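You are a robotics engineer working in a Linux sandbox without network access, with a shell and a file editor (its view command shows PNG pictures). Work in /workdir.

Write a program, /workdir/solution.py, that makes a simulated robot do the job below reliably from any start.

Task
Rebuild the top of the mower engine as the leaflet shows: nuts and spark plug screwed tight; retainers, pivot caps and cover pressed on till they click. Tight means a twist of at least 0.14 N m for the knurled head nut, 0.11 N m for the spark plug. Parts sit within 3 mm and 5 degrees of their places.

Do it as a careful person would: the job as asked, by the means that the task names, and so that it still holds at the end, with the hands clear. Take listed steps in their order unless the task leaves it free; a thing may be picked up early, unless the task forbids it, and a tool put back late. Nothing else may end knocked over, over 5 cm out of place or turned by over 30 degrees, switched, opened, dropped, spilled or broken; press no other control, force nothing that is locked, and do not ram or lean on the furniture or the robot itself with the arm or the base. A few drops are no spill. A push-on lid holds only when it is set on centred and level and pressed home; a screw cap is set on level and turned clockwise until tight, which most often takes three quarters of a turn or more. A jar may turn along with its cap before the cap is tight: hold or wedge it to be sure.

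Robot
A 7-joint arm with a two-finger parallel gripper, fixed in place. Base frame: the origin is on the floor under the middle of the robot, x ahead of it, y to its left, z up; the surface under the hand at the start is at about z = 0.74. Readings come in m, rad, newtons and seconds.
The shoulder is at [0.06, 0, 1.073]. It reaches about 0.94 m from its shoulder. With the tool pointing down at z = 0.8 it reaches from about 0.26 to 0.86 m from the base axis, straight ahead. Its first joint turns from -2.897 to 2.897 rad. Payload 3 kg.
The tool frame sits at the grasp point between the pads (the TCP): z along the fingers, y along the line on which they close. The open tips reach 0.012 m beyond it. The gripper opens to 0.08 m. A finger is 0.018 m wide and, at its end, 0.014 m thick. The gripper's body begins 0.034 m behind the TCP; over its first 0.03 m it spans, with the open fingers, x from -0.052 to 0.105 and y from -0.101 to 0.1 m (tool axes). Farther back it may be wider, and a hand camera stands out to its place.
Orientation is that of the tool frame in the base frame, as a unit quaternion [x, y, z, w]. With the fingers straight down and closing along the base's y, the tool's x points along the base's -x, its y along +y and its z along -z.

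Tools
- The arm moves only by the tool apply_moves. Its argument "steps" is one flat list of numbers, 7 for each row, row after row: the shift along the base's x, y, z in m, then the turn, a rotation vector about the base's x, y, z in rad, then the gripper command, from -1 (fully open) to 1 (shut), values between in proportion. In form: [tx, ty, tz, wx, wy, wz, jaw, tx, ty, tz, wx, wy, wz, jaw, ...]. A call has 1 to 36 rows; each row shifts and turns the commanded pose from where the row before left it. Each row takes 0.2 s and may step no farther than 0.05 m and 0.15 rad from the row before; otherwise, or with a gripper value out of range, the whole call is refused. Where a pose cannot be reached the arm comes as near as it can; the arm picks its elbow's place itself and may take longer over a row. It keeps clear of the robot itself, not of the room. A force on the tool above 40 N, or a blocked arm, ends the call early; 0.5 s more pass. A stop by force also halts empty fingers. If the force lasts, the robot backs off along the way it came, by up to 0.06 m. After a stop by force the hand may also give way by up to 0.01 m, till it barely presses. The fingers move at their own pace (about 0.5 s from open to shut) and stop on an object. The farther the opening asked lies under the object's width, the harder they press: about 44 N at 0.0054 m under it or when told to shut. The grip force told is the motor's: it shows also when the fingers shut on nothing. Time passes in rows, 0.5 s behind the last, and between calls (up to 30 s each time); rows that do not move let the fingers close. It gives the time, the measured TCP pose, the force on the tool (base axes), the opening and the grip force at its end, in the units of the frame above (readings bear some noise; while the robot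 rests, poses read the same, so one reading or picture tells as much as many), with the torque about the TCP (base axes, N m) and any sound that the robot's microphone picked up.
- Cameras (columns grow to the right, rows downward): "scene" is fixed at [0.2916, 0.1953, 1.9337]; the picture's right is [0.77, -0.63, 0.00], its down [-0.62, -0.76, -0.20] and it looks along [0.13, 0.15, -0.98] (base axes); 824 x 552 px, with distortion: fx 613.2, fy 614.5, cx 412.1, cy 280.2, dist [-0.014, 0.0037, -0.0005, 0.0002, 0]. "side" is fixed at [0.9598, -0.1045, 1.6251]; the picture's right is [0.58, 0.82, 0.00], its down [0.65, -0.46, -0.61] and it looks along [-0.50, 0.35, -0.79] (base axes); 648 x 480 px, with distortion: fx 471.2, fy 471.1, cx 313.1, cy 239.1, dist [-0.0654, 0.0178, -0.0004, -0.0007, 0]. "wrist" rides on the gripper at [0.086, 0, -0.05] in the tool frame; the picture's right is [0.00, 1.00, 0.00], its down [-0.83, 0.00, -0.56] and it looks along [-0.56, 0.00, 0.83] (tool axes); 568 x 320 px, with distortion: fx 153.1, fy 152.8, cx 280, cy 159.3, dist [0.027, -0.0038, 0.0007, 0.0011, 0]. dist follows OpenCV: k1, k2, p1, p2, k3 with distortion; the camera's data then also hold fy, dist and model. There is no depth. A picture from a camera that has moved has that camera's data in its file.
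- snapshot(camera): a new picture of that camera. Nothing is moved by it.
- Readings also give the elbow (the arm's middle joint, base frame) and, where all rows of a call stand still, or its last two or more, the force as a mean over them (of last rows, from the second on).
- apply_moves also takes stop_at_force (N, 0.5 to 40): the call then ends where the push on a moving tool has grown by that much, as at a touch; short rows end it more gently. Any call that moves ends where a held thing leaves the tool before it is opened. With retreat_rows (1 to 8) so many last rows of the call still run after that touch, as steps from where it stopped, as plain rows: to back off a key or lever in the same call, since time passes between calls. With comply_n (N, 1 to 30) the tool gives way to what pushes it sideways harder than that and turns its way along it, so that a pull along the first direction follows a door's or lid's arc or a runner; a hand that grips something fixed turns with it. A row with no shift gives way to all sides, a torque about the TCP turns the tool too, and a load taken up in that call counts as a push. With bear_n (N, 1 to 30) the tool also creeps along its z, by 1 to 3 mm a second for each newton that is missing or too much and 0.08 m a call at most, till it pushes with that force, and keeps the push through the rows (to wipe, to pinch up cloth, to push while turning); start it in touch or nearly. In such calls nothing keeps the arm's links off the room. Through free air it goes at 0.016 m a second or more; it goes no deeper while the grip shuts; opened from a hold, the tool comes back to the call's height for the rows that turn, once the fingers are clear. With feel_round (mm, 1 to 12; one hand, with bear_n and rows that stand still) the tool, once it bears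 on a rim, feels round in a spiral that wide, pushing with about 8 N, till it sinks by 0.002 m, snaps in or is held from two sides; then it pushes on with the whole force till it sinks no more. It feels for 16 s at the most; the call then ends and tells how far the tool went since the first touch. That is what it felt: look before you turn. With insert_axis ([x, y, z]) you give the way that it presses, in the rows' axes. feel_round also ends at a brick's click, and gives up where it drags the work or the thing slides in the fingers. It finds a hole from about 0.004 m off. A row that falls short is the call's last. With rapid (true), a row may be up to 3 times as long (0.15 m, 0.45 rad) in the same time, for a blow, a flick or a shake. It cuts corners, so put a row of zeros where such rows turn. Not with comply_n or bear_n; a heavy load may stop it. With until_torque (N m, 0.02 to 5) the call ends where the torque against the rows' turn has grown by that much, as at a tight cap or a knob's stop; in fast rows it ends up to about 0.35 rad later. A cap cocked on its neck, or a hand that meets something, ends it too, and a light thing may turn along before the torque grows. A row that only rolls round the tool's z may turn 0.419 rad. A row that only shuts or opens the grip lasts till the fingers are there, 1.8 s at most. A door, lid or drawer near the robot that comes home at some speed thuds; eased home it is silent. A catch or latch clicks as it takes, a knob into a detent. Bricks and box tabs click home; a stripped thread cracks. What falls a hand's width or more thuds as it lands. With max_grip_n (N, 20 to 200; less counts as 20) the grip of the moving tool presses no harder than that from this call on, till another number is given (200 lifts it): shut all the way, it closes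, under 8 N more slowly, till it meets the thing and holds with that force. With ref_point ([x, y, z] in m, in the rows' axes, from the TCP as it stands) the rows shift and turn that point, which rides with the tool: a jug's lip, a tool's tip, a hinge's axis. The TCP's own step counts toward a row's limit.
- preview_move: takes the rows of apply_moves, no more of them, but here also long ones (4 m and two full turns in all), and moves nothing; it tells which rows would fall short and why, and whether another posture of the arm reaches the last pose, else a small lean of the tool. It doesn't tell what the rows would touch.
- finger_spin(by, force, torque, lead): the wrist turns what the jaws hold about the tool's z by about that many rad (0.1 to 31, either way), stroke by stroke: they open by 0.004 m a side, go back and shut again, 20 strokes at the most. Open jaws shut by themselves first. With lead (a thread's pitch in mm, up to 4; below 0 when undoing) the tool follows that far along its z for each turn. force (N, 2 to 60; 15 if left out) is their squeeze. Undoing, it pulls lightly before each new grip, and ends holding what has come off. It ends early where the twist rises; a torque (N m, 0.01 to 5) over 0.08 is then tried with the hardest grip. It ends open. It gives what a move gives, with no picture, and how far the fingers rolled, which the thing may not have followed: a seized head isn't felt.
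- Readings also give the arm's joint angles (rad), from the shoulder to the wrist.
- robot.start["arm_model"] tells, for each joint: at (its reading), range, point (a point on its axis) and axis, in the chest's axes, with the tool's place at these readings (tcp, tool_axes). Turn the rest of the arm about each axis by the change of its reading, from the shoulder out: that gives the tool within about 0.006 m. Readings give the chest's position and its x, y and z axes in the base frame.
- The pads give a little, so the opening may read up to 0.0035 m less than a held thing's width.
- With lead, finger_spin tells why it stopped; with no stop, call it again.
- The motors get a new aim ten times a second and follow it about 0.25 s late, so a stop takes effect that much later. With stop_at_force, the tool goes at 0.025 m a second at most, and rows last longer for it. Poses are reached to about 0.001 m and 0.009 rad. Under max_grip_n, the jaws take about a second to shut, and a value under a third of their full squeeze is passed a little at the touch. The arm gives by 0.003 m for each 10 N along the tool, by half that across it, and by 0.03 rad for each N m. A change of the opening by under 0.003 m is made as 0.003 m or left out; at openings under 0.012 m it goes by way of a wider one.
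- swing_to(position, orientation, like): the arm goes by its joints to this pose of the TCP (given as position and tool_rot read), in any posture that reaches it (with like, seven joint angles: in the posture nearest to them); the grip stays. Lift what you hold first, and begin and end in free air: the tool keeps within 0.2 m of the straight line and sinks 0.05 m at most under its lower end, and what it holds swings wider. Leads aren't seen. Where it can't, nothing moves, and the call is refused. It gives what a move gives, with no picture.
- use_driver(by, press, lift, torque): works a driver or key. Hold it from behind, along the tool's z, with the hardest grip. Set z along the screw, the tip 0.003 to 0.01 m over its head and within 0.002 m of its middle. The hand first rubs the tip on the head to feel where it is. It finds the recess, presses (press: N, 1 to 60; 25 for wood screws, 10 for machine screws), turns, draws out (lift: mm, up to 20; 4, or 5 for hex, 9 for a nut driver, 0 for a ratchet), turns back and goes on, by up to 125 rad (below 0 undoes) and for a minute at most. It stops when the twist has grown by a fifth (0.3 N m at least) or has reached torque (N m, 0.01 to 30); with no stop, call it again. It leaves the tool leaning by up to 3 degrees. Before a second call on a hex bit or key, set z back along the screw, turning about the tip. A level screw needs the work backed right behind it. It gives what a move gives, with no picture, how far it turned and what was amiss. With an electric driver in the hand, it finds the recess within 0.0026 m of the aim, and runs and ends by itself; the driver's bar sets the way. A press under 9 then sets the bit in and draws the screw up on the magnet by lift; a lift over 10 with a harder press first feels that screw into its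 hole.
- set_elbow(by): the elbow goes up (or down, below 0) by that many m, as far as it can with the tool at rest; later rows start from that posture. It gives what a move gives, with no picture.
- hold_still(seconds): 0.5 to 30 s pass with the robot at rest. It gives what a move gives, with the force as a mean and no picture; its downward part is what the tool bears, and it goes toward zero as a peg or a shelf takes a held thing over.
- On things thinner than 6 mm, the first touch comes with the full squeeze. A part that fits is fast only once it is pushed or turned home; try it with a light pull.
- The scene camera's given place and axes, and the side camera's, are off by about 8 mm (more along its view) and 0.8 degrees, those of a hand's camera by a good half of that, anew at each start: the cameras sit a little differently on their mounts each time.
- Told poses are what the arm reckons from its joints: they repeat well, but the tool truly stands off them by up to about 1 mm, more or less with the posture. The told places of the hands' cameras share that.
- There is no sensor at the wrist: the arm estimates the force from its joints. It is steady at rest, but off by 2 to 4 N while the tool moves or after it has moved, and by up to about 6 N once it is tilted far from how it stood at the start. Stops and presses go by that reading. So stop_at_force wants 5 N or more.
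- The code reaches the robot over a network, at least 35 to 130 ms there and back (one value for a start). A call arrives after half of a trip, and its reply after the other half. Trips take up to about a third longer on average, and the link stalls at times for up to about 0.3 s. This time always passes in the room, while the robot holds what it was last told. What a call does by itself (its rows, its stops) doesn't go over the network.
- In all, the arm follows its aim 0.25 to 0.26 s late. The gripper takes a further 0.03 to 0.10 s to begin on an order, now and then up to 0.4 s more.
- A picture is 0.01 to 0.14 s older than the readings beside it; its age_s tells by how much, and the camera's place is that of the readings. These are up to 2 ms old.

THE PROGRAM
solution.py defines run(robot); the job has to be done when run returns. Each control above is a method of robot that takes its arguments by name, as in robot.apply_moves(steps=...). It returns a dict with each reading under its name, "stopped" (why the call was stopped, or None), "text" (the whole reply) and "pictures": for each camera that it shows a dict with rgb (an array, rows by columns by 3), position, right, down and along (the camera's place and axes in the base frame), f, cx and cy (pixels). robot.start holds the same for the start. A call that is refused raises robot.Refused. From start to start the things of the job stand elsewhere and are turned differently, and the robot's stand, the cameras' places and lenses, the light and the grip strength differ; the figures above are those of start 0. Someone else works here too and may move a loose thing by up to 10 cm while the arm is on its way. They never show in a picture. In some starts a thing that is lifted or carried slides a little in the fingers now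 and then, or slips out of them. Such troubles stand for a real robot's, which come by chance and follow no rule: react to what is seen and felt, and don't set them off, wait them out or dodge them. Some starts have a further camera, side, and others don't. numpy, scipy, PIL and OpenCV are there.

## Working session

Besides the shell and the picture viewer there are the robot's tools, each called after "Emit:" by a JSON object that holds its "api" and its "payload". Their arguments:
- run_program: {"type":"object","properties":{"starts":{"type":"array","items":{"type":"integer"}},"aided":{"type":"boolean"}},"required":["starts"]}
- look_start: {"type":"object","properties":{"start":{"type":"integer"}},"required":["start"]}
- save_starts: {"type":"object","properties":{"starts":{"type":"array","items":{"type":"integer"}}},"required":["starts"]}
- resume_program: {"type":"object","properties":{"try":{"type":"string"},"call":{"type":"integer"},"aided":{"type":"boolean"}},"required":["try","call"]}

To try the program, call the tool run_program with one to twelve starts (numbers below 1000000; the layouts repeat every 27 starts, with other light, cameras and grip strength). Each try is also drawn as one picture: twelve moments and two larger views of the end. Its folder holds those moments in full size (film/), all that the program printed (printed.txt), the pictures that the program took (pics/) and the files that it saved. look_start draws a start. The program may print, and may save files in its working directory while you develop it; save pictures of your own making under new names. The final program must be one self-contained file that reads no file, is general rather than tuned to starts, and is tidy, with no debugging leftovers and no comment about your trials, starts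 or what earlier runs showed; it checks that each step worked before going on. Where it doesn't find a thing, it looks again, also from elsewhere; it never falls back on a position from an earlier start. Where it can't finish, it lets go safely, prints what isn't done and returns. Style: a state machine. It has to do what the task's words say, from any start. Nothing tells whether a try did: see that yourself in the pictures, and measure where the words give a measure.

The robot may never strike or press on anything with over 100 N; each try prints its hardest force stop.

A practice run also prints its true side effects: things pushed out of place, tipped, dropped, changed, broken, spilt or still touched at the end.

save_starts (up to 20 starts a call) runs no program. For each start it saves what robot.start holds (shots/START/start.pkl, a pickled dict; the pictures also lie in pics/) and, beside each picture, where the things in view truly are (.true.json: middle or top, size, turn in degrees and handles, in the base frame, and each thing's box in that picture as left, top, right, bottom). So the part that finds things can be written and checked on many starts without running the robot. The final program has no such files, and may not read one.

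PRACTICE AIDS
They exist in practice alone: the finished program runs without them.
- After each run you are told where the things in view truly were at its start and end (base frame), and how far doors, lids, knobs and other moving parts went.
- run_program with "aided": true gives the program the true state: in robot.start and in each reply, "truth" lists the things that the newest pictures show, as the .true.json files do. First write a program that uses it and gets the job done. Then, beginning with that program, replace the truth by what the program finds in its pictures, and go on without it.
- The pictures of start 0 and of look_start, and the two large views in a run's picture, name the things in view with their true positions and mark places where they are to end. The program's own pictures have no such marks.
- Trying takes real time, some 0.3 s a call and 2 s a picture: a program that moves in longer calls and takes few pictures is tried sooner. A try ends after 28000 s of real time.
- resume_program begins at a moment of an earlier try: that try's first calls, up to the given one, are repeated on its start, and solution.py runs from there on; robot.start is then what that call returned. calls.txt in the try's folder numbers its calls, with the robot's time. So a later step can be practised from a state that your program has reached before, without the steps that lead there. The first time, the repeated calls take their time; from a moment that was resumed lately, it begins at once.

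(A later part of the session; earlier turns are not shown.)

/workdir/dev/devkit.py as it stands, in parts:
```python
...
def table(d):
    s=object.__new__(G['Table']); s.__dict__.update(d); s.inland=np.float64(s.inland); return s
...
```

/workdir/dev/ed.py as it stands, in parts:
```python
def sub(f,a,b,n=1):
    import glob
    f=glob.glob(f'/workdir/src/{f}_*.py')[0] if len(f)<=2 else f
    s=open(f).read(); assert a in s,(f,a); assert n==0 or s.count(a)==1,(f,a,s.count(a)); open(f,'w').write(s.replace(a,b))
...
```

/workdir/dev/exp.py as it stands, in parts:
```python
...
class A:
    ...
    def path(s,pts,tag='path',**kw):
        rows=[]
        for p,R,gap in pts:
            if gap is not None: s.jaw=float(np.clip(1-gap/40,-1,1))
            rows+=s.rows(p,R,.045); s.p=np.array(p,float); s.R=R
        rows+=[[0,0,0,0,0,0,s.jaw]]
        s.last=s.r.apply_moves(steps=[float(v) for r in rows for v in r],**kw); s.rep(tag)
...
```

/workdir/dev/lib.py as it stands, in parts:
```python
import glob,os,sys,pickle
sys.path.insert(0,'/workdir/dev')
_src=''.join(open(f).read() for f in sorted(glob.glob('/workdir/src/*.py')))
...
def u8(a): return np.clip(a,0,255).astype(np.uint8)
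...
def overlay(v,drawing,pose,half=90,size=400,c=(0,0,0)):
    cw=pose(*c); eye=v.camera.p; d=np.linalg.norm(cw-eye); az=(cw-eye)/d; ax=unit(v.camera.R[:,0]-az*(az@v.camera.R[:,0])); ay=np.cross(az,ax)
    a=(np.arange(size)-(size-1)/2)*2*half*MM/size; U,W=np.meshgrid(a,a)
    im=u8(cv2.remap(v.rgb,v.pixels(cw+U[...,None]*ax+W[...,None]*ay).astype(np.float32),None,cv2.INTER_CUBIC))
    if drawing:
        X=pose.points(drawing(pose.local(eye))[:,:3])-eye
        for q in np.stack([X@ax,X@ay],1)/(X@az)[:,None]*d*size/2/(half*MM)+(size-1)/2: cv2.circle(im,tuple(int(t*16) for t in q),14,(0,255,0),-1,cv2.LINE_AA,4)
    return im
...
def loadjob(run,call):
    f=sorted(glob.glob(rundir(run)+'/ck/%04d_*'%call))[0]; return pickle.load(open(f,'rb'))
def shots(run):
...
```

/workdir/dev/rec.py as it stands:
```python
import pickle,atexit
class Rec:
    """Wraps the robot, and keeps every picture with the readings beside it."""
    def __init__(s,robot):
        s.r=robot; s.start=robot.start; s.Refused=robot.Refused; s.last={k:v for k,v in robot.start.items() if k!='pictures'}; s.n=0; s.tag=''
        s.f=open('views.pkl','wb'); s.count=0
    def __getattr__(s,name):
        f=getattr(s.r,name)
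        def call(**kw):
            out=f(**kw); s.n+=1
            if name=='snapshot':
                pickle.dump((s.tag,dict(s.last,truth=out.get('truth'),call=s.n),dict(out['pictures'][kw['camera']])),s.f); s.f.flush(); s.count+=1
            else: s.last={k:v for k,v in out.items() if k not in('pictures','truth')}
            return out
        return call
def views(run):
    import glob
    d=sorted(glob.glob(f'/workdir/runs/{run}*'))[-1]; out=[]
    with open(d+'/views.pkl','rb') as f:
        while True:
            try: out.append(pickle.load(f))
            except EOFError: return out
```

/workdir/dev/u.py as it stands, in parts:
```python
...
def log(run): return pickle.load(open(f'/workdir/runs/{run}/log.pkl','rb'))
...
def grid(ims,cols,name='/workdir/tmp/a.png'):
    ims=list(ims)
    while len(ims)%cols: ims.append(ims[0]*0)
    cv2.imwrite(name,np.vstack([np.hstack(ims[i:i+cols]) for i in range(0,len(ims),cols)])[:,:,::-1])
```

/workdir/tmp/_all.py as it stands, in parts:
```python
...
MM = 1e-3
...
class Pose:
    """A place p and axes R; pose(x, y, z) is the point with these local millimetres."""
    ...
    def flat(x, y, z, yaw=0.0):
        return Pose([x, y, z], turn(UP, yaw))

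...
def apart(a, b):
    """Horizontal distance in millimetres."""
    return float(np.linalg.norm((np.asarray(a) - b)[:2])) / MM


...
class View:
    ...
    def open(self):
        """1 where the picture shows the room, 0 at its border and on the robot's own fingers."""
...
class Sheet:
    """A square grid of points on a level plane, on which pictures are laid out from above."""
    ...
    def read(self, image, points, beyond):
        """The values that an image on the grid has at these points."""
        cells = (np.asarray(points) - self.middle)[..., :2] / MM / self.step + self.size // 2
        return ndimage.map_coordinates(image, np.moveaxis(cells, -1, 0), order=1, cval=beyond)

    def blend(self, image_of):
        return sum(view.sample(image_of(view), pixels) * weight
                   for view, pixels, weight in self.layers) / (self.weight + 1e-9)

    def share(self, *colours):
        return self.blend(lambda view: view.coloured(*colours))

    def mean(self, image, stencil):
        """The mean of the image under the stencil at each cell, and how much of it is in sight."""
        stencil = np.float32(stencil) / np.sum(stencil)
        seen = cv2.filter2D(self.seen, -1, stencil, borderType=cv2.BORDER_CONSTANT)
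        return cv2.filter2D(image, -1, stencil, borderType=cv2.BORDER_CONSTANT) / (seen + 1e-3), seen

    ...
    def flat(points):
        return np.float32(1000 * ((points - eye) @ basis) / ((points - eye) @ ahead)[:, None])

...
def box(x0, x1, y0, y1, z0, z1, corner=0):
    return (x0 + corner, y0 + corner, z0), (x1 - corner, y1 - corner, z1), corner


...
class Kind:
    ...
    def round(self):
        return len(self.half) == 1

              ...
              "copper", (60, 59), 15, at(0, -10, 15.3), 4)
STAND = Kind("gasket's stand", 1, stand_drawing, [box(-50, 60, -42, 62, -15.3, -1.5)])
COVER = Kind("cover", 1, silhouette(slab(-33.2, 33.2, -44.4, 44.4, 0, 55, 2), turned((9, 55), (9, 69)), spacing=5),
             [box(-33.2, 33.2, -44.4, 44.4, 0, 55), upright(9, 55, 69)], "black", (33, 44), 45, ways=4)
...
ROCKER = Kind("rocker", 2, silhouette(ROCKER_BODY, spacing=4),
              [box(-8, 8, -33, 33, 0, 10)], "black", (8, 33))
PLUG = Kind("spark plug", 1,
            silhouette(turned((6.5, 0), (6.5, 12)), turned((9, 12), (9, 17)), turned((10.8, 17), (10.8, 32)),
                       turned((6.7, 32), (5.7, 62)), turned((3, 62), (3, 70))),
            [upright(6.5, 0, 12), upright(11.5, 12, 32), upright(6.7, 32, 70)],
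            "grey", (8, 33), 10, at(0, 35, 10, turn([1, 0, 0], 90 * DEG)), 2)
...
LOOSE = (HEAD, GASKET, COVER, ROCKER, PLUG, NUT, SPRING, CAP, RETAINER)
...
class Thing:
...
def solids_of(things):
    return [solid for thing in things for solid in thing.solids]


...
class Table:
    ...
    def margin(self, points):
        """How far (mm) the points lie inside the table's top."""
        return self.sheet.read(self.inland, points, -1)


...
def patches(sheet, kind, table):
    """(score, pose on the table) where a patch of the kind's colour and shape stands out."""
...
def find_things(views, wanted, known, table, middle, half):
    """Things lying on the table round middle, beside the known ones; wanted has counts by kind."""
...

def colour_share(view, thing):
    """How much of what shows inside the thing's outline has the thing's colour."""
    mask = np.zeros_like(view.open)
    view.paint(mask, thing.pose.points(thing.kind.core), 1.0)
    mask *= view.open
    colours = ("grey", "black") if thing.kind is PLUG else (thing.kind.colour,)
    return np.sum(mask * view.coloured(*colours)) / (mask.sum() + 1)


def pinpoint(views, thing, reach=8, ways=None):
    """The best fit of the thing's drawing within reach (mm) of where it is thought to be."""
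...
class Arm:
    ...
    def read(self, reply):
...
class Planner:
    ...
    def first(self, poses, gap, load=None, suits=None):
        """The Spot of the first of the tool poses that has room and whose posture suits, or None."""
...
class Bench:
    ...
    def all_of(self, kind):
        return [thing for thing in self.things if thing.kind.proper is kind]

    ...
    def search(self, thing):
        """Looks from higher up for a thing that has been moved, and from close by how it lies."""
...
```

```bash
cd /workdir && cat src/ik_gasket.py; cat src/a_base.py | sed -n 20,117p
```

```text
# ------------------------------------------------------------------------------------------------
# Taking the gasket. It is wider than the jaws and lies on two rails, so it is tipped up with one
# finger, its far edge caught behind the far rail, until it can be pinched by its faces.
# ------------------------------------------------------------------------------------------------

SCOOP = 52 * DEG        # how steeply the fingers point down when they scoop
SLANTS = np.array([0, 15]) * DEG
CLEAR = -34.5           # the shift on its stand at which the gasket can be tipped up
RAIL_GAP = 56.0         # of the fingers when they come at a rail, one of them pushing the gasket


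def scooping(stand, lean, slant, gap=80.0):
    """The tool that has the gasket's near edge on its lower pad when the gasket leans this much.

    slant swings the wrist toward the robot.
    """
    R = (stand.R @ turn([np.sin(lean), 0, np.cos(lean)], slant) @ turn([0, 1, 0], SCOOP - 90 * DEG)
         @ pointing(90 * DEG))
    edge = stand(30 - 119 * np.cos(lean), 10 - 8 * np.sign(slant), 119 * np.sin(lean) - 8.3)
    pad = [9 * np.sign(slant), -np.sign(R[2, 1]) * gap / 2, 0]
    return Pose(edge - R @ pad * MM, R)


def scoop_path(stand, slant):
    """The way of the open hand down beside the gasket, under its edge and up."""
    path = [scooping(stand, lean * DEG, slant) for lean in (6.7, *range(8, 54, 2))]
    beside = path[0].shifted(stand.R @ [-22, 0, 1.6] * MM)
    return [beside.raised(45), beside] + path


def scooped(slant):
    """The gasket as it comes to lie in the hand."""
    leaning = at(30, 0, -8.3, turn([0, 1, 0], SCOOP)) @ at(-59, 0, 0.75)
    return Thing(GASKET, scooping(at(), SCOOP, slant, 0).inverse() @ leaning)


def slide_path(way, hold, lead=28):
    """The way of the hand down before the stand, onto a rail's end and on with the stand."""
    before = way[0].moved(y=-lead) @ hold
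    return [before.raised(50), before] + [pose @ hold for pose in way]


class Scooper(Bench):
    def __init__(self, robot):
        super().__init__(robot)
        self.slants = SLANTS    # those from which the gasket can be mounted
        self.scenes = [self.arm.overview()]     # pictures of the room's camera
        self.stand_moves = []   # (way, hold) for each time that the stand has been slid

    def start_of(self, path, gap, planner=None):
        """The Spot from which the hand can run along a path at the gasket's stand, or None.

        With a planner of its own it is asked ahead of time, and leaves the arm some reach to spare.
        """
        bend, planner = (0.9, planner) if planner else (0.68, self.planner)
        but = self.all_of(GASKET) + self.all_of(STAND)
        return planner.first(path[:1], gap, suits=lambda pose, joints: joints[3] > bend and planner.passes(
            pose, joints, path[1:], gap, but) is not None)

    def plan_scoop(self, stand):
        """(way, hold, slant): how to slide the stand, if at all, so that the scoop can be made."""
        planner = Planner(self.chain, self.level, self.fixed)
        solids = solids_of(thing for thing in self.fixed if thing is not stand)
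        for slant in self.slants:
            if self.start_of(scoop_path(stand.pose, slant), 80, planner):
                return [], None, slant
        for slant, angle, pull, aside in itertools.product(self.slants, range(0, 100, 20), (50, 90), (0, 30, -30)):
            there = stand.pose.moved(aside, -pull)
            way = [stand.pose] + [there.spun(a * DEG, there(0, 10)) for a in range(0, angle + 1, 10)]
            rim = np.array([pose.points(slab(-60, 60, -40, 91, -10, 0, 10)) for pose in way[1:]])
            if room(solids, rim, np.zeros(1)).min() < 8 or not self.start_of(scoop_path(way[-1], slant), 80, planner):
                continue
            for x, pitch in itertools.product((-35, 35), (0, 12)):
                hold = at(x, -38, -11.3, pointing(90 * DEG, pitch * DEG)) @ at(z=-12)
                if self.start_of(slide_path(way, hold), RAIL_GAP, planner):
                    return way, hold, slant
        raise Trouble("the gasket cannot be scooped up")

    def scoop_room(self, stand, way, hold, slant):
        """(centres, radii) of balls that cover what the hand, the arm and the gasket will sweep."""
        sweeps = self.sweep(scoop_path((way or [stand.pose])[-1], slant), 80)
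        if way:
            rim = lattice(np.linspace(-55, 55, 5), np.linspace(-45, 85, 6), (-8,), 12)
            sweeps += [(np.array([pose.points(rim[:, :3]) for pose in way]), rim[:, 3]),
                       *self.sweep(slide_path(way, hold), RAIL_GAP)]
        return sweeps

    def slide_stand(self, way, hold, lead=28):
        """Takes the stand by the near end of a rail and slides it over the table."""
        arm, (stand,) = self.arm, self.all_of(STAND)
        path = slide_path(way, hold, lead)
        spot = self.start_of(path, RAIL_GAP)
        if spot is None:
            raise Trouble("there is no room to slide the gasket's stand")
        self.travel(spot, RAIL_GAP)
        arm.settle(path[1].raised(16))
        if arm.touch(path[1], 8, 5) or arm.touch(way[0].moved(y=2) @ hold, 10):
            raise Trouble("the fingers met something on their way to the gasket's stand")
        arm.glide(path[2])
        arm.grip(arm.SHUT)
        note("rail", gap=arm.gap)
        if not 6 < arm.gap < 13:
            raise Trouble("the fingers did not close on the stand's rail")
        if not arm.follow(path[3:], 8):
            raise Trouble("the gasket's stand met something")
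        stand.pose = way[-1]
        arm.grip(24)
        arm.glide(way[-1].moved(y=-5) @ hold, way[-1].moved(y=-5, z=50) @ hold, step=15)

    def return_stand(self):
        while self.stand_moves:
            way, hold = self.stand_moves.pop()
            self.slide_stand([self.all_of(STAND)[0].pose] + way[-2::-1], at(y=10) @ hold, 0)

    def measure_gasket(self, gasket, stand):
        """Looks how the gasket lies on its stand, and where that stands."""
        azimuth = self.chain.azimuth(stand.pose.p)
        view = self.view_from(
            [Pose(stand.pose(-15, 10, 85), pointing(stand.pose.yaw + 90 * DEG))]
            + [Pose(stand.pose(-15, 10, 95) - back * MM * heading(azimuth), pointing(azimuth)) for back in (0, 30, 60)])
        if view is None:
            raise Trouble("the gasket is out of reach")
        if stand.pose is gasket.pose:
            seen = self.sight(gasket)
            if not seen:
                self.search(gasket)
            stand.pose = gasket.pose
            return seen
        for thing, freedom in ((gasket, FREE), (stand, FLAT)):
            level = Pose.flat(*thing.pose.p[:2], stand.pose.p[2], thing.pose.yaw)
            poses = [level.moved(x, y, 0, yaw * DEG) for x in np.arange(-21, 22, 1.5)
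                     for y in np.arange(-12, 13, 2) for yaw in range(-9, 10, 3)]
            rows = thing.kind.drawing(thing.pose.local(view.camera.p))
            guess = poses[np.argmax(contrast(view, poses, rows, thing.kind.colour))]
            found = fit([view], thing.kind.drawing, guess, freedom)
            note("measure", thing.kind.name, match=found.match, seen=found.seen, at=thing.pose.local(found.pose.p), turn=rotvec(thing.pose.R.T @ found.pose.R) / DEG)
            if found.match > 0.5:
                thing.pose = found.pose
            elif thing is gasket:
                self.search(gasket)
                return False
            view = view.without(gasket.solids)
            view.paint(view.open, gasket.pose.points(ring(0, 0, 0, 31.5)), 1.0)
        return True

    def shift_gasket(self, gasket, stand):
        """Works the gasket along its stand till it is square and its far edge just clear of the far rail."""
        for _ in range(12):
            if self.measure_gasket(gasket, stand):
                twist = wrap(stand.pose.yaw - gasket.pose.yaw)
                askew = min(40 * abs(twist), 2)
                left = np.array([CLEAR - askew, 0, 0]) - stand.pose.local(gasket.pose.p) * [1, 1, 0]
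                note("offset", left=left, yaw=-twist / DEG, tilt=gasket.pose.tilt / DEG)
                if not (-125 < left[0] < 58 and abs(left[1]) < 70):
                    raise Trouble("the gasket is off its stand")
                if abs(twist) > 6.5 * DEG and abs(left[1]) < 20 and -50 < left[0] < 20:
                    self.drag_gasket(gasket, stand, np.zeros(3), np.clip(1.2 * twist, -0.35, 0.35))
                elif -3 < left[0] < 3.5 - askew and abs(left[1]) < 7:
                    return
                elif left[0] < 3.5 - askew or gasket.pose.tilt > 4 * DEG or not self.push_gasket(gasket, stand, left):
                    self.drag_gasket(gasket, stand, left)
        raise Trouble("the gasket does not slide on its stand")

    def drag_gasket(self, gasket, stand, left, twist=0.0):
        """Strokes the gasket with the finger tips; it follows them part of the way.

        One that is perched on a single rail is stroked over that rail, which holds it level.
        """
        arm, (x, y, _) = self.arm, stand.pose.local(gasket.pose.p)
        perched, gap = not CLEAR - 6 < x < 22, 56.0 if twist else arm.SHUT
        stroke = stand.pose.R @ left * min(1.2, (22 if perched else 50) / (np.linalg.norm(left) + 1e-9)) * MM
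        place = stand.pose(np.copysign(35, x), 10 + y / 2) + stroke / 2 if perched else stand.pose(-30, 10)
        yaws = (0, 180, 20, 160) if twist else (90, 60, 120, 30, 150, 0, 180, 210)
        for pitch, yaw in itertools.product((0,) if twist else (0, -20, 20), yaws):
            R = pointing(stand.pose.yaw + yaw * DEG + twist / 2, pitch * DEG)
            end = Pose(place, R).moved(-9 * np.sign(pitch), 0, -12)
            start = end.shifted(-stroke).spun(-twist)
            spot = self.start_of([start.raised(30), start, end], gap)
            if spot:
                break
        else:
            raise Trouble("the gasket is out of reach")
        self.travel(spot, gap)
        arm.settle(start.raised(9 + 3 * perched))
        if not arm.touch(start.raised(-4), 5):
            raise Trouble("the fingers did not find the gasket")
        note("gasket touch", above=self.above(end))
        down = min(self.above(end), 0.5) - 0.8
        start, end = start.raised(down), end.raised(down)
        arm.follow(between(start, end, 3, 0.04) if twist else [start, end], 3)
        gasket.pose = gasket.pose.shifted(0.7 * stroke).spun(0.5 * twist)
        arm.glide(arm.aim.raised(15))

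    def push_gasket(self, gasket, stand, left):
        """Pushes the gasket back by its near edge with the side of a finger, if that can be reached."""
        arm = self.arm
        end = Pose(stand.pose(CLEAR - 60 - 14.5, 10 - left[1], -2), pointing(stand.pose.yaw + 90 * DEG))
        start = end.shifted(stand.pose.R @ [-left[0] - 8, 0, 0] * MM)
        spot = self.start_of([start.raised(40), start, end], arm.SHUT)
        if spot is None:
            return False
        self.travel(spot, arm.SHUT)
        arm.settle(start.raised(8))
        if arm.touch(start, 6):
            end = end.raised(self.above(end) + 0.5)
        arm.glide(end, step=4)
        gasket.pose = gasket.pose.shifted(stand.pose.R @ [left[0], 0, 0] * MM)
        arm.glide(arm.aim.shifted(stand.pose.R @ [-5, 0, 0] * MM), start.raised(40))
        return True

    def take_gasket(self, gasket):
        arm, (stand,) = self.arm, self.all_of(STAND)
        self.shift_gasket(gasket, stand)
        middle = stand.pose.moved(0, stand.pose.local(gasket.pose.p)[1])
        for slant in self.slants:
            path = scoop_path(middle, slant)
            spot = self.start_of(path, 80)
            if spot:
                break
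        else:
            raise Trouble("there is no room to scoop the gasket up")
        self.travel(spot, 80)
        arm.settle(path[1], 10)
        if arm.touch(path[2], 7) or not arm.send([(pose, 80.0) for pose in path[3:] + path[-1:]]):
            raise Trouble("the finger did not get under the gasket")
        view = arm.look()
        guesses = [middle @ at(x, 0, -8.3, turn([0, 1, 0], lean * DEG)) @ at(-60, 0, 1.5)
                   for x, lean in ((30, 53), (33, 52), (36, 51), (39, 49), (42, 48), (46, 47))]
        found = max((fit([view], gasket_drawing, guess, FREE, (5, 4, 3, 2, 1.5, 1.5)) for guess in guesses),
                    key=lambda found: found.match)
        seen = arm.pose.inverse() @ found.pose
        note("leaning", slant=slant / DEG, match=found.match, seen=found.seen, edge=seen(-60, 10) / MM, turn=rotvec(middle.R.T @ found.pose.R) / DEG, foot=middle.local(found.pose(60, 10)))
        if found.match < 0.5:
            arm.send([(pose, 80.0) for pose in path[:0:-1]])
            raise Trouble("the gasket did not tip up")
        inward = unit(seen.R[:, 0] * [1, 0, 1])
        deeper = np.clip(seen(-60, 10) @ inward + 1 * MM, 0, 14 * MM) * inward
        arm.send([(scooping(middle, SCOOP, slant, gap) @ Pose(deeper), gap) for gap in range(72, 0, -8)])
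        arm.grip(arm.SHUT)
        note("pinch", gap=arm.gap)
        if arm.gap < 0.15:
            raise Trouble("the fingers did not close on the gasket")
        straighten = turn(np.cross(seen.R[:, 2], [0, np.sign(seen.R[1, 2]), 0]), 1)
        pose = Pose(seen(-60, 10) * [1, 0, 1] - deeper, straighten @ seen.R).moved(60, -10, 0.75)
        note("held", tcp=pose.local(np.zeros(3)))
        self.loose.remove(gasket)
        self.hold(GASKET, Grasp(pose.inverse(), pose.inverse(), 1.5, 10), pose)
        arm.glide(arm.aim.raised(40), step=10)
        self.scenes = [*self.scenes, arm.overview()]

    def measure_held_gasket(self):
        """The hand's camera sees the held gasket edge on, so the room's camera measures it."""
        view, hand = self.arm.overview(), self.arm.pose
        aimed = max((aim_at_deck(scene, self.deck) for scene in self.scenes), key=lambda found: found.match)
        view.mount, pose = aimed.mount, hand @ self.load.pose
        poses = [pose.moved(x, y).spun(angle * DEG, hand.p) for x in np.arange(-4.5, 10, 1.5)
                 for y in np.arange(-4.5, 5, 1.5) for angle in range(-12, 13)]
        rows = gasket_drawing(pose.local(view.camera.p))
        found = fit([view], gasket_drawing, poses[np.argmax(contrast(view, poses, rows, GASKET.colour))],
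                    (0.003, 0.003, 0.0003, 0, 0, 0.03), (2, 1.5, 1.5))
        note("held gasket", aimed=aimed.match, match=found.match, at=pose.local(found.pose.p), turn=wrap(found.pose.yaw - pose.yaw) / DEG, steep=unit(view.camera.p - pose.p)[2])
        if aimed.match > 0.65 and found.match > 0.65 and unit(view.camera.p - pose.p)[2] > 0.45:
            self.load.pose = hand.inverse() @ found.pose


DEG = np.pi / 180
UP = np.array([0.0, 0.0, 1.0])


class Trouble(Exception):
    """A step did not work; the state machine decides what comes next."""


# ------------------------------------------------------------------------------------------------
# Poses
# ------------------------------------------------------------------------------------------------

def turn(axis, angle):
    return Rotation.from_rotvec(np.multiply(axis, angle)).as_matrix()


def rotvec(matrix):
    return Rotation.from_matrix(matrix).as_rotvec()


def wrap(angle, period=2 * np.pi):
    return (angle + period / 2) % period - period / 2


def unit(v):
    return np.asarray(v, float) / (np.linalg.norm(v, axis=-1, keepdims=True) + 1e-12)


def heading(angle):
    return np.array([np.cos(angle), np.sin(angle), 0.0])


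def pointing(yaw, pitch=0.0):
    """Tool axes with the camera looking toward yaw and the fingers leant that way by pitch."""
    return turn(UP, yaw) @ turn([0, -1, 0], pitch) @ np.diag([-1.0, 1.0, -1.0])


def bearing(R):
    """The yaw toward which the camera of a tool with these axes looks."""
    return Pose(UP, R @ pointing(0).T).yaw


class Pose:
    """A place p and axes R; pose(x, y, z) is the point with these local millimetres."""

    def __init__(self, p, R=np.eye(3)):
        self.p, self.R = np.array(p, float), np.array(R, float)

    @staticmethod
    def flat(x, y, z, yaw=0.0):
        return Pose([x, y, z], turn(UP, yaw))

    @property
    def yaw(self):
        return np.arctan2(self.R[1, 0] - self.R[0, 1], self.R[0, 0] + self.R[1, 1])

    @property
    def tilt(self):
        return np.arccos(np.clip(self.R[2, 2], -1, 1))

    def __call__(self, x=0.0, y=0.0, z=0.0):
        return self.p + self.R @ [x, y, z] * MM

    def __matmul__(self, other):
        return Pose(self.p + self.R @ other.p, self.R @ other.R)

    def inverse(self):
        return Pose(-self.R.T @ self.p, self.R.T)

    def points(self, local):
        return self.p + np.asarray(local) @ self.R.T * MM

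    def local(self, points):
        return (np.asarray(points) - self.p) @ self.R / MM

    def shifted(self, shift):
        return Pose(self.p + shift, self.R)

    def raised(self, millimetres):
        return self.shifted(UP * millimetres * MM)

    def moved(self, x=0.0, y=0.0, z=0.0, yaw=0.0):
        return Pose(self(x, y, z), self.R @ turn(UP, yaw))

    def level(self):
        return Pose(self.p, turn(UP, self.yaw))

    def spun(self, angle, about=None):
        """Turned about the upright line through a point, or through its own place."""
        about = self.p if about is None else about
        return Pose(about + turn(UP, angle) @ (self.p - about), turn(UP, angle) @ self.R)


def apart(a, b):
    """Horizontal distance in millimetres."""
    return float(np.linalg.norm((np.asarray(a) - b)[:2])) / MM
```

```bash
cd /workdir && cp -r src tmp/src_065 && cat dev/ed.py && cat > tmp/e12.py <<'EOF'
import sys; sys.path.insert(0,'/workdir/dev')
from ed import *
sub('e','''STAND = Kind("gasket's stand", 1, stand_drawing, [box(-50, 60, -42, 62, -15.3, -1.5)])''',
'''STAND = Kind("gasket's stand", 1, stand_drawing,
             [box(x - 6, x + 6, -42, 62, -15.3, -1.5) for x in (-35, 35)] + [box(-50, 60, 1, 19, -15.3, -8)])''')
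sub('f','''def colour_share(view, thing):''','''def odd_patches(views, kind, known, table, middle, half):
    """Things of the kind that would account for patches that are neither wood nor known, the likeliest first."""
    sheet = Sheet(views, np.r_[middle[:2], table.top + min(kind.level, 20) * MM], half, 2.5, solids_of(known))
    odd = (sheet.seen - sheet.share("wood", "shade", "pale")) * (table.margin(sheet.points) > 0)
    labels, count = ndimage.label(cv2.GaussianBlur(np.float32(odd), (0, 0), 1) > 0.45)
    own, sizes, rated = sheet.share(kind.colour), np.sort(np.resize(kind.half, 2)), []
    for label in range(1, count + 1):
        points = sheet.points[labels == label]
        if len(points) > 12:
            spread, axes = np.linalg.eigh(np.cov(points[:, :2].T / MM))
            unlike = abs(np.log((1.8 * np.sqrt(abs(spread)) + 1) / sizes)).sum() + 1 - own[labels == label].mean()
            patch = Pose.flat(*points.mean(0)[:2], table.top, np.arctan2(*axes[::-1, 0]))
            rated.append((unlike, Thing(kind, patch @ kind.rest)))
    return [thing for unlike, thing in sorted(rated, key=lambda pair: pair[0]) if unlike < 1.8]


def colour_share(view, thing):''')
EOF
python tmp/e12.py; cat > tmp/s2.py <<'EOF'
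import sys; sys.path.insert(0,'/workdir/dev')
from lib import *
import time
ims=[]
for run,call,a,b,P in (('065_start124',1428,151,165,(0.692,0.089)),('065_start116',1171,80,94,(0.681,0.214)),('065_start109',1246,100,114,(0.563,0.418))):
    job=loadjob(run,call); V=shots(run)[a:b+1]; V=[v for v in V if 'survey' in v.tag]; print(run,len(V))
    for t in job.things:
        if t.kind.name==STAND.name: t.kind=STAND
    p=np.r_[P,job.level+.005]; known=job.fixed+job.mounted+job.loose
    print([t.kind.name for t in job.loose])
    t0=time.time()
    print('find',[round(apart(t.patch.p,p)) for t in find_things(V,{ROCKER:1},known,job.table,job.deck.p,720)],time.time()-t0)
    for kind in LOOSE:
        t0=time.time()
        print(kind.name,[round(apart(t.patch.p,p)) for t in odd_patches(V,kind,known,job.table,job.deck.p,720)],round(time.time()-t0,1))
    s=Sheet(V,np.r_[job.deck.p[:2],job.level+.008],720,2.5,solids_of(known)); im=u8(np.dstack([s.blend(lambda v:v.rgb[...,k]) for k in range(3)])); ims.append(im)
    odd=(s.seen - s.share("wood", "shade", "pale")) * (job.table.margin(s.points) > 0)
    ims.append(u8(np.dstack([odd,(job.table.margin(s.points) > 0)*.3,odd])*255))
grid(ims,2)
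EOF
python tmp/s2.py
```

```text
def sub(f,a,b,n=1):
    import glob
    f=glob.glob(f'/workdir/src/{f}_*.py')[0] if len(f)<=2 else f
    s=open(f).read(); assert a in s,(f,a); assert n==0 or s.count(a)==1,(f,a,s.count(a)); open(f,'w').write(s.replace(a,b))
def redef(f,name,new):
    """replace a def (function or method) by new text"""
    import glob,re
    f=glob.glob(f'/workdir/src/{f}_*.py')[0]
    L=open(f).read().split('\n'); k=[i for i,l in enumerate(L) if re.match(r' *def %s\('%name,l)]; assert len(k)==1,(name,k); k=k[0]
    ind=len(L[k])-len(L[k].lstrip()); e=k+1
    while e<len(L) and (not L[e].strip() or len(L[e])-len(L[e].lstrip())>ind): e+=1
    while not L[e-1].strip(): e-=1
    L[k:e]=new.strip('\n').split('\n') if new.strip() else []
    open(f,'w').write('\n'.join(L))
065_start124 15
['cover', 'pivot cap', 'pivot cap']
find [] 2.8315858840942383
head [] 1.0
gasket [] 0.9
cover [] 1.0
rocker [3] 1.0
spark plug [4, 179, 646] 1.0
nut [] 0.9
spring [] 0.9
pivot cap [] 0.9
retainer [] 1.0
065_start116 15
['cover', 'pivot cap', 'pivot cap']
find [] 2.9634616374969482
head [676] 0.9
gasket [] 1.0
cover [487, 676] 1.0
rocker [1] 1.0
spark plug [] 0.9
nut [] 0.9
spring [] 0.9
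pivot cap [] 1.0
retainer [] 0.9
065_start109 15
['pivot cap', 'pivot cap']
find [2] 3.086432933807373
head [785] 0.9
gasket [788] 0.9
cover [785, 3] 0.9
rocker [2, 583, 635] 0.9
spark plug [583, 635, 2] 0.9
nut [] 0.9
spring [] 0.9
pivot cap [] 0.9
retainer [635, 774] 0.9
```

View /workdir/tmp/a.png

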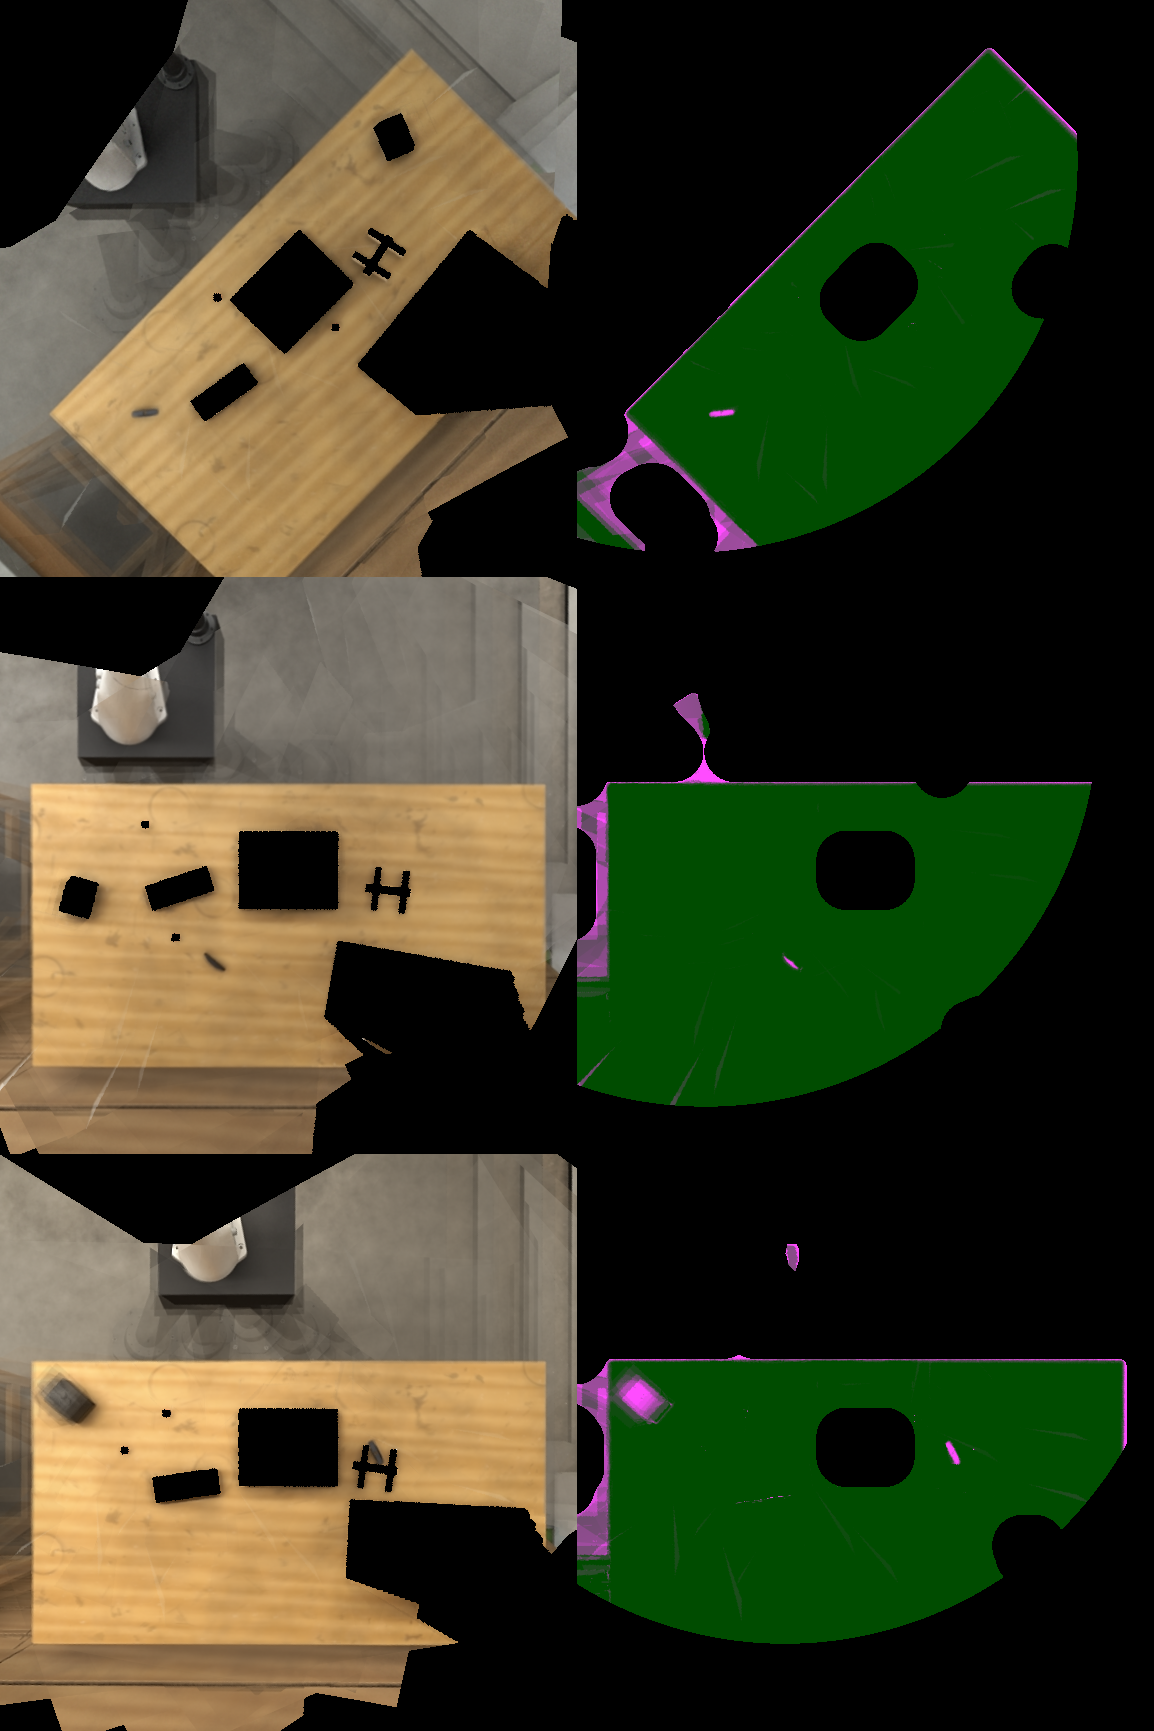

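```bash
cd /workdir && cat > tmp/f1.py <<'EOF'
import glob,re
out=[]
for f in sorted(glob.glob('/workdir/runs/06[0-9]_*/notes.txt')):
    L=open(f).read().split('\n'); cur=[]
    for l in L:
        if ' form ' in ' '+l:
            m=re.search(r'form (.*?) tilt=(\S+) match=(\S+) seen=(\S+)',l)
            if m: cur.append((float(m[3]),m[1],m[2],m[4]))
        elif cur:
            out.append((max(cur),f.split('/')[3],l[:90])); cur=[]
out.sort()
for o in out[:25]: print(o)
print(len(out),[o[0][0] for o in out[25::6]])
EOF
python tmp/f1.py; grep -h "sight spark" runs/06[0-9]_*/notes.txt | sed 's/.*match=//' | sort | head -12;  grep -h "sight retainer" runs/06[0-9]_*/notes.txt | sed 's/.*match=//' | sort | head -8; grep -n "plug" runs/065_start124/notes.txt | cut -c1-170 | head -40
```

```text
((0.33, 'rocker', '90.0', '0.38'), '061_start92', '[530 v79 t1038] bred rocker spare=-10.0 q4=0.00 swivel=0.45 n=0')
((0.53, 'cover', '159.5', '0.95'), '062_start3', '[152 v31 t314] bred cover spare=40.0 q4=1.63 swivel=-0.45 n=320')
((0.56, 'cover', '159.5', '0.94'), '062_start3', '[140 v28 t267] FOUND 159.50000000000003 (33.2, 50)')
((0.62, 'rocker', '0.00', '0.29'), '061_start92', '[237 v42 t467] bred rocker spare=-10.0 q4=0.00 swivel=-0.45 n=0')
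((0.66, 'nut', '94.0', '1.00'), '065_start93', '[390 v52 t828] == PREPARE nut cpu=59.0 wall=481.5')
((0.68, 'nut', '0.00', '1.00'), '065_start95', '[463 v40 t832] sight nut match=0.78 seen=1.00 share=0.95 moved=0.15')
((0.71, 'cover', '159.5', '0.85'), '062_start13', '[220 v34 t407] FOUND 159.50000000000003 (33.2, 50)')
((0.78, 'rocker', '90.0', '1.00'), '065_start109', '[1058 v76 t1936] == PREPARE rocker cpu=44.0 wall=1136.3')
((0.84, 'nut', '0.00', '1.00'), '061_start101', '[421 v40 t721] sight nut match=0.78 seen=1.00 share=0.87 moved=0.65')
((0.85, 'cover', '180.0', '0.83'), '063_start20', '[207 v36 t387] FOUND 180.0 (33.2, 44)')
((0.86, 'nut', '0.00', '1.00'), '065_start124', '[577 v45 t1059] == PREPARE nut cpu=80.6 wall=641.7')
((0.86, 'pivot cap', '180.0', '1.00'), '065_start86', '[1254 v107 t2340] == FETCH pivot cap cpu=90.6 wall=1275.7')
((0.86, 'rocker', '0.00', '1.00'), '061_start96', '[1044 v88 t1897] bred rocker spare=5.2 q4=1.67 swivel=-0.80 n=259')
((0.86, 'rocker', '0.00', '1.00'), '065_start109', '[1184 v99 t2175] == SURVEY rocker cpu=61.0 wall=1235.6')
((0.87, 'cover', '151.7', '0.92'), '062_start10', '[127 v28 t226] FOUND 151.7 (44.4, 42)')
((0.87, 'nut', '0.00', '1.00'), '065_start124', '[551 v41 t1008] == PREPARE nut cpu=78.8 wall=624.1')
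((0.9, 'cover', '151.7', '0.91'), '062_start10', '[139 v31 t269] bred cover spare=40.0 q4=2.6 swivel=0.45 n=320')
((0.9, 'cover', '159.5', '0.86'), '062_start13', '[232 v37 t434] bred cover spare=39.8 q4=0.80 swivel=0.00 n=320')
((0.9, 'cover', '90.0', '1.00'), '062_start9', '[138 v28 t256] FOUND 89.99999999999999 (33.2, 28)')
((0.9, 'rocker', '0.00', '1.00'), '061_start96', '[1032 v85 t1866] == PREPARE rocker cpu=73.6 wall=891.9')
((0.9, 'rocker', '0.00', '1.00'), '065_start129', '[1207 v100 t2217] == PREPARE rocker cpu=62.4 wall=1200.5')
((0.91, 'cover', '0.00', '1.00'), '063_start9', '[177 v33 t326] FOUND 0.0 (33, 44)')
((0.91, 'cover', '0.00', '1.00'), '063_start9', '[202 v37 t372] FOUND 0.0 (33, 44)')
((0.91, 'cover', '90.0', '1.00'), '063_start22', '[199 v34 t387] FOUND 89.99999999999999 (44.4, 28)')
((0.92, 'cover', '151.7', '0.99'), '062_start0', '[166 v32 t340] bred cover spare=32.3 q4=1.85 swivel=-0.80 n=320')
56 [0.92, 0.94, 0.97, 0.98, 1.0, 1.0]
0.24 seen=1.00 share=0.87 moved=19.1
0.30 seen=1.00 share=0.00 moved=16.9
0.47 seen=1.00 share=0.82 moved=0.83
0.48 seen=1.00 share=0.86 moved=1.87
0.50 seen=1.00 share=0.71 moved=3.4
0.50 seen=1.00 share=0.77 moved=6.6
0.51 seen=1.00 share=0.86 moved=4.2
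0.53 seen=1.00 share=0.84 moved=0.92
0.55 seen=1.00 share=0.85 moved=2.3
0.57 seen=1.00 share=0.59 moved=2.2
0.57 seen=1.00 share=0.83 moved=0.86
0.60 seen=1.00 share=0.61 moved=0.40
0.28 seen=1.00 share=0.00 moved=10.7
0.29 seen=1.00 share=0.00 moved=5.7
0.47 seen=1.00 share=0.45 moved=4.4
0.68 seen=1.00 share=0.19 moved=0.35
0.68 seen=1.00 share=0.33 moved=0.31
0.69 seen=1.00 share=0.62 moved=0.69
0.69 seen=1.00 share=0.70 moved=1.79
0.69 seen=1.00 share=0.77 moved=0.92
182:[671 v48 t1226] == PREPARE spark plug cpu=81.3 wall=724.8
184:[679 v50 t1242] == FETCH spark plug cpu=81.5 wall=730.4
185:[679 v50 t1242] relocate spark plug at=(208.3,105.3,-150.0)
186:[683 v51 t1252] search spark plug moved=173.6 at=(373.8,232.3,-160.0) tilt=0.00
187:[683 v51 t1252] bred spark plug spare=26.0 q4=0.81 swivel=-0.45 n=320
188:[687 v52 t1261] sight spark plug match=0.30 seen=1.00 share=0.00 moved=16.9
189:[691 v53 t1272] TROUBLE the spark plug is not where it was 
190:[691 v53 t1272] == RECOVER spark plug cpu=85.2 wall=742.7
191:[692 v53 t1276] == SURVEY spark plug cpu=85.2 wall=743.6
200:[764 v71 t1417] == PREPARE spark plug cpu=109.0 wall=808.8
202:[772 v73 t1432] == FETCH spark plug cpu=109.2 wall=813.4
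203:[772 v73 t1432] relocate spark plug at=(206.2,106.3,-150.0)
204:[776 v74 t1444] sight spark plug match=0.60 seen=1.00 share=0.85 moved=4.2
205:[782 v74 t1452] grip spark plug gap=69.1 force=37.4 miss=(-0.22,0.00,0.04) cost=35.0
210:[794 v74 t1477] == FETCH spark plug cpu=110.0 wall=831.7
211:[798 v75 t1485] sight spark plug match=0.50 seen=1.00 share=0.77 moved=6.6
212:[806 v75 t1495] grip spark plug gap=10.9 force=37.0 miss=(1.19,0.00,-1.73) cost=0
213:[807 v75 t1497] == MOUNT spark plug cpu=110.4 wall=839.3
217:[814 v76 t1519] load spark plug held=0.32 match=0.50 seen=0.65 slide=3.8
221:[819 v76 t1542] TROUBLE the spark plug does not go into its hole 
222:[819 v76 t1542] == RECOVER spark plug cpu=110.7 wall=870.6
223:[820 v76 t1545] == MOUNT spark plug cpu=110.8 wall=872.6
224:[822 v77 t1547] load spark plug held=0.53 match=0.36 seen=0.74 slide=7.8
228:[826 v77 t1569] TROUBLE the spark plug does not go into its hole 
229:[826 v77 t1569] == RECOVER spark plug cpu=111.0 wall=892.7
233:[837 v77 t1596] == SURVEY spark plug cpu=111.6 wall=907.1
242:[909 v95 t1737] == PREPARE spark plug cpu=135.9 wall=976.5
244:[917 v97 t1751] == FETCH spark plug cpu=136.0 wall=981.2
245:[921 v98 t1760] sight spark plug match=0.64 seen=1.00 share=0.89 moved=1.62
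246:[925 v98 t1767] grip spark plug gap=10.8 force=36.6 miss=(-0.18,-0.00,0.24) cost=0
247:[926 v98 t1768] == MOUNT spark plug cpu=136.4 wall=986.6
251:[933 v99 t1785] load spark plug held=0.64 match=0.64 seen=0.61 slide=1.00
255:[942 v99 t1802] == FASTEN spark plug cpu=136.7 wall=1007.1
264:[1038 v99 t1938] == CHECK spark plug cpu=137.0 wall=1078.9
265:[1039 v100 t1938] inspect spark plug None 0 match=0.52 seen=1.00 at=(0.18,-3.1,0.00) turn=9.3 share=1.00
267:[1041 v101 t1940] inspect spark plug 90 0 match=0.62 seen=1.00 at=(0.80,1.45,0.00) turn=11.6 share=1.00
```

```bash
cd /workdir && cat > tmp/s3.py <<'EOF'
import sys; sys.path.insert(0,'/workdir/dev')
from lib import *
V=shots('065_start124'); ims=[]
for i in (50,73,74,75,97):
    v=V[i]; t=[t for t in v.things if t.kind is PLUG]; print(i,v.tag,len(t))
    if not t: continue
    t=t[0]
    tr=[x for x in v.truth if 'plug' in x['name']]
    f=pinpoint([v],t); print(f.match, t.pose(z=35), f.pose(z=35), tr and tr[0]['centre'])
    ims.append(overlay(v,None,f.pose,60,300,(0,0,35))); ims.append(overlay(v,PLUG.drawing,f.pose,60,300,(0,0,35)))
grid(ims,4)
job=loadjob('065_start124',679)
pl=job.all_of(PLUG)[0]; known=[t for t in job.things if t is not pl]
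v=V[50]; p=pl.patch.p
s=Sheet([v],np.r_[p[:2],job.level+.01],300,2.5,solids_of(known)); print([(round(float(sc),2),round(apart(q.p,p))) for sc,q in patches(s,PLUG,job.table)])
print([round(apart(t.patch.p,p)) for t in odd_patches([v],PLUG,known,job.table,p,300)])
EOF
python tmp/s3.py; cat src/d_fit.py | sed -n 95,187p
```

```text
50 view_from view_of measure_head on_prepare 1
0.6721311475409836 [0.57314046 0.35717662 0.7505    ] [0.57353756 0.35879444 0.7505    ] [0.574, 0.361, 0.75]
73 view_from view_of measure_head on_prepare 1
0.4406779661016949 [0.57294536 0.35857806 0.7505    ] [0.57447083 0.35768129 0.7505    ] [0.574, 0.361, 0.75]
74 view_near sight pick relocate 1
0.6 [0.57294536 0.35857806 0.7505    ] [0.57261268 0.35964364 0.7505    ] [0.574, 0.361, 0.75]
75 view_near sight pick on_fetch 1
0.5 [0.69894383 0.08967841 0.7505    ] [0.69421155 0.08733089 0.7505    ] [0.696, 0.088, 0.758]
97 view_from view_of measure_head on_prepare 1
0.660377358490566 [0.13817107 0.52543991 0.7505    ] [0.13852155 0.52339857 0.7505    ] [0.139, 0.526, 0.75]
[(0.89, 6), (0.4, 275)]
[8, 302, 290]

def edge_strength(change, sign):
    return np.where(sign == 0, np.linalg.norm(change, axis=-1) / 1.73, change.mean(-1) * sign)


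def find_edges(view, pose, rows, reach, camera):
    """The strongest edge within reach (pixels) of each row: pixel, normal and weight."""
    at, normal = edge_normals(view, pose, rows, camera)
    offsets = np.arange(-reach - 1.5, reach + 1.51, 0.25)
    probes = at[:, None] + offsets[:, None] * normal[:, None]
    profile = view.sample(view.rgb, probes)
    slope = ndimage.gaussian_filter1d(profile, 1.8, axis=1, order=1)[:, 5:-5] * 4
    strength = edge_strength(slope, rows[:, 9:]) * 100 / (profile.mean((1, 2))[:, None] + 30)
    k = np.argmax(strength * (1 - 0.3 * (offsets[5:-5] / reach) ** 2), 1)
    k = np.clip(k, 1, strength.shape[1] - 2)
    a, b, c = (strength[np.arange(len(k)), k + i] for i in (-1, 0, 1))
    shift = offsets[5:-5][k] + 0.25 * np.clip(0.5 * (a - c) / np.minimum(a - 2 * b + c, -1e-6), -2, 2)
    seen = view.sample(view.open, probes[:, [5, len(offsets) // 2, -6]]).min(1) > 0.99
    found = seen & (b > 2) & (b > 0.97 * np.maximum(a, c))
    return at + normal * shift[:, None], normal, found * np.minimum(b / 9, 1), seen


def contrast(view, poses, rows, colour=""):
    """How well the picture shows the drawing's edges, and its colour inside them, at many poses."""
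    sides = np.stack([rows[:, :3] - rows[:, 3:6] * 2, rows[:, :3] + rows[:, 3:6] * 2])
    at = view.pixels(np.array([pose.points(sides) for pose in poses]))
    inner, outer = np.moveaxis(view.sample(view.rgb, at), 1, 0)
    own = view.sample(view.coloured(colour), at)
    strength = edge_strength(outer - inner, rows[:, 9]) / ((outer + inner).mean(-1) / 2 + 30)
    return np.mean((np.clip(strength / 0.2, -0.5, 1) + own[:, 0] - own[:, 1])
                   * view.sample(view.open, at).min(1), 1)


FLAT = (0.02, 0.02, 0, 0, 0, 0.3)
FLAT_ANY_HEIGHT = (0.02, 0.02, 0.02, 0, 0, 0.3)
FREE = (0.02, 0.02, 0.02, 0.2, 0.2, 0.3)
ROUND = (0.02, 0.02, 0, 0, 0, 0)
WIDE_SEARCH = (11, 8, 6, 4, 3, 2, 1.5)


@dataclass(eq=False)
class Fit:
    pose: Pose
    match: float    # share of the edges in sight that lie where the drawing has them
    seen: float     # share of the drawing that is in sight
    mount: np.ndarray


def fit(views, drawing, pose, freedom, reaches=(5, 3, 2, 1.5), axes=np.eye(3), calibrate=False):
    """Moves pose till the drawing lies on the pictures' edges.

    freedom is how far it is expected to shift along and turn about the given axes (0: not at
    all). With calibrate the offset of the camera on its mount is found along with it.
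    """
    count = len(views)
    spread = np.r_[freedom, np.full(6, 0.01 * calibrate), np.tile(np.repeat([3e-4, 6e-4], 3), count)]
    spread = np.maximum(spread, 1e-8)
    x = np.zeros(len(spread))

    def placed(x):
        return Pose(pose.p + axes @ x[:3], turn(axes @ x[3:6], 1) @ pose.R)

    def camera(x, i):
        offset = views[i].mount + x[6:12] + x[12 + 6 * i:18 + 6 * i]
        return views[i].told @ Pose(offset[:3], turn(offset[3:], 1))

    def misses(x, i):
        at, normal = edges[i][:2]
        return np.sum((views[i].pixels(placed(x).points(rows[i][:, :3]), camera(x, i)) - at) * normal, 1)

    for reach in reaches:
        rows = [drawing(placed(x).local(view.camera.p)) for view in views]
        edges = [find_edges(view, placed(x), rows[i], reach, camera(x, i))
                 for i, view in enumerate(views)]
        slopes = []
        for i in range(count):
            here, slope = misses(x, i), np.zeros((len(rows[i]), len(x)))
            for j in np.flatnonzero(spread[:6] > 1e-8).tolist() + list(range(6, 12)):
                slope[:, j] = (misses(x + 1e-6 * np.eye(len(x))[j], i) - here) / 1e-6
            slope[:, 12 + 6 * i:18 + 6 * i] = slope[:, 6:12]
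            slopes.append(slope)
        slope, trust = np.vstack(slopes), np.concatenate([e[2] for e in edges])
        miss = np.concatenate([misses(x, i) for i in range(count)])
        for width in np.array([1, 0.7, 0.5, 0.35, 0.35]) * reach:
            weight = trust / (1 + (miss / width) ** 2) ** 2 / 0.35 ** 2
            step = -np.linalg.solve(slope.T @ (slope * weight[:, None]) + np.diag(spread ** -2.0),
                                    slope.T @ (weight * miss) + x / spread ** 2)
            x, miss = x + step, miss + slope @ step
    seen = np.concatenate([e[3] for e in edges])
    return Fit(placed(x), np.sum((abs(miss) < 0.7) & (trust > 0)) / max(seen.sum(), 1), seen.mean(),
               views[0].mount + x[6:12])
```

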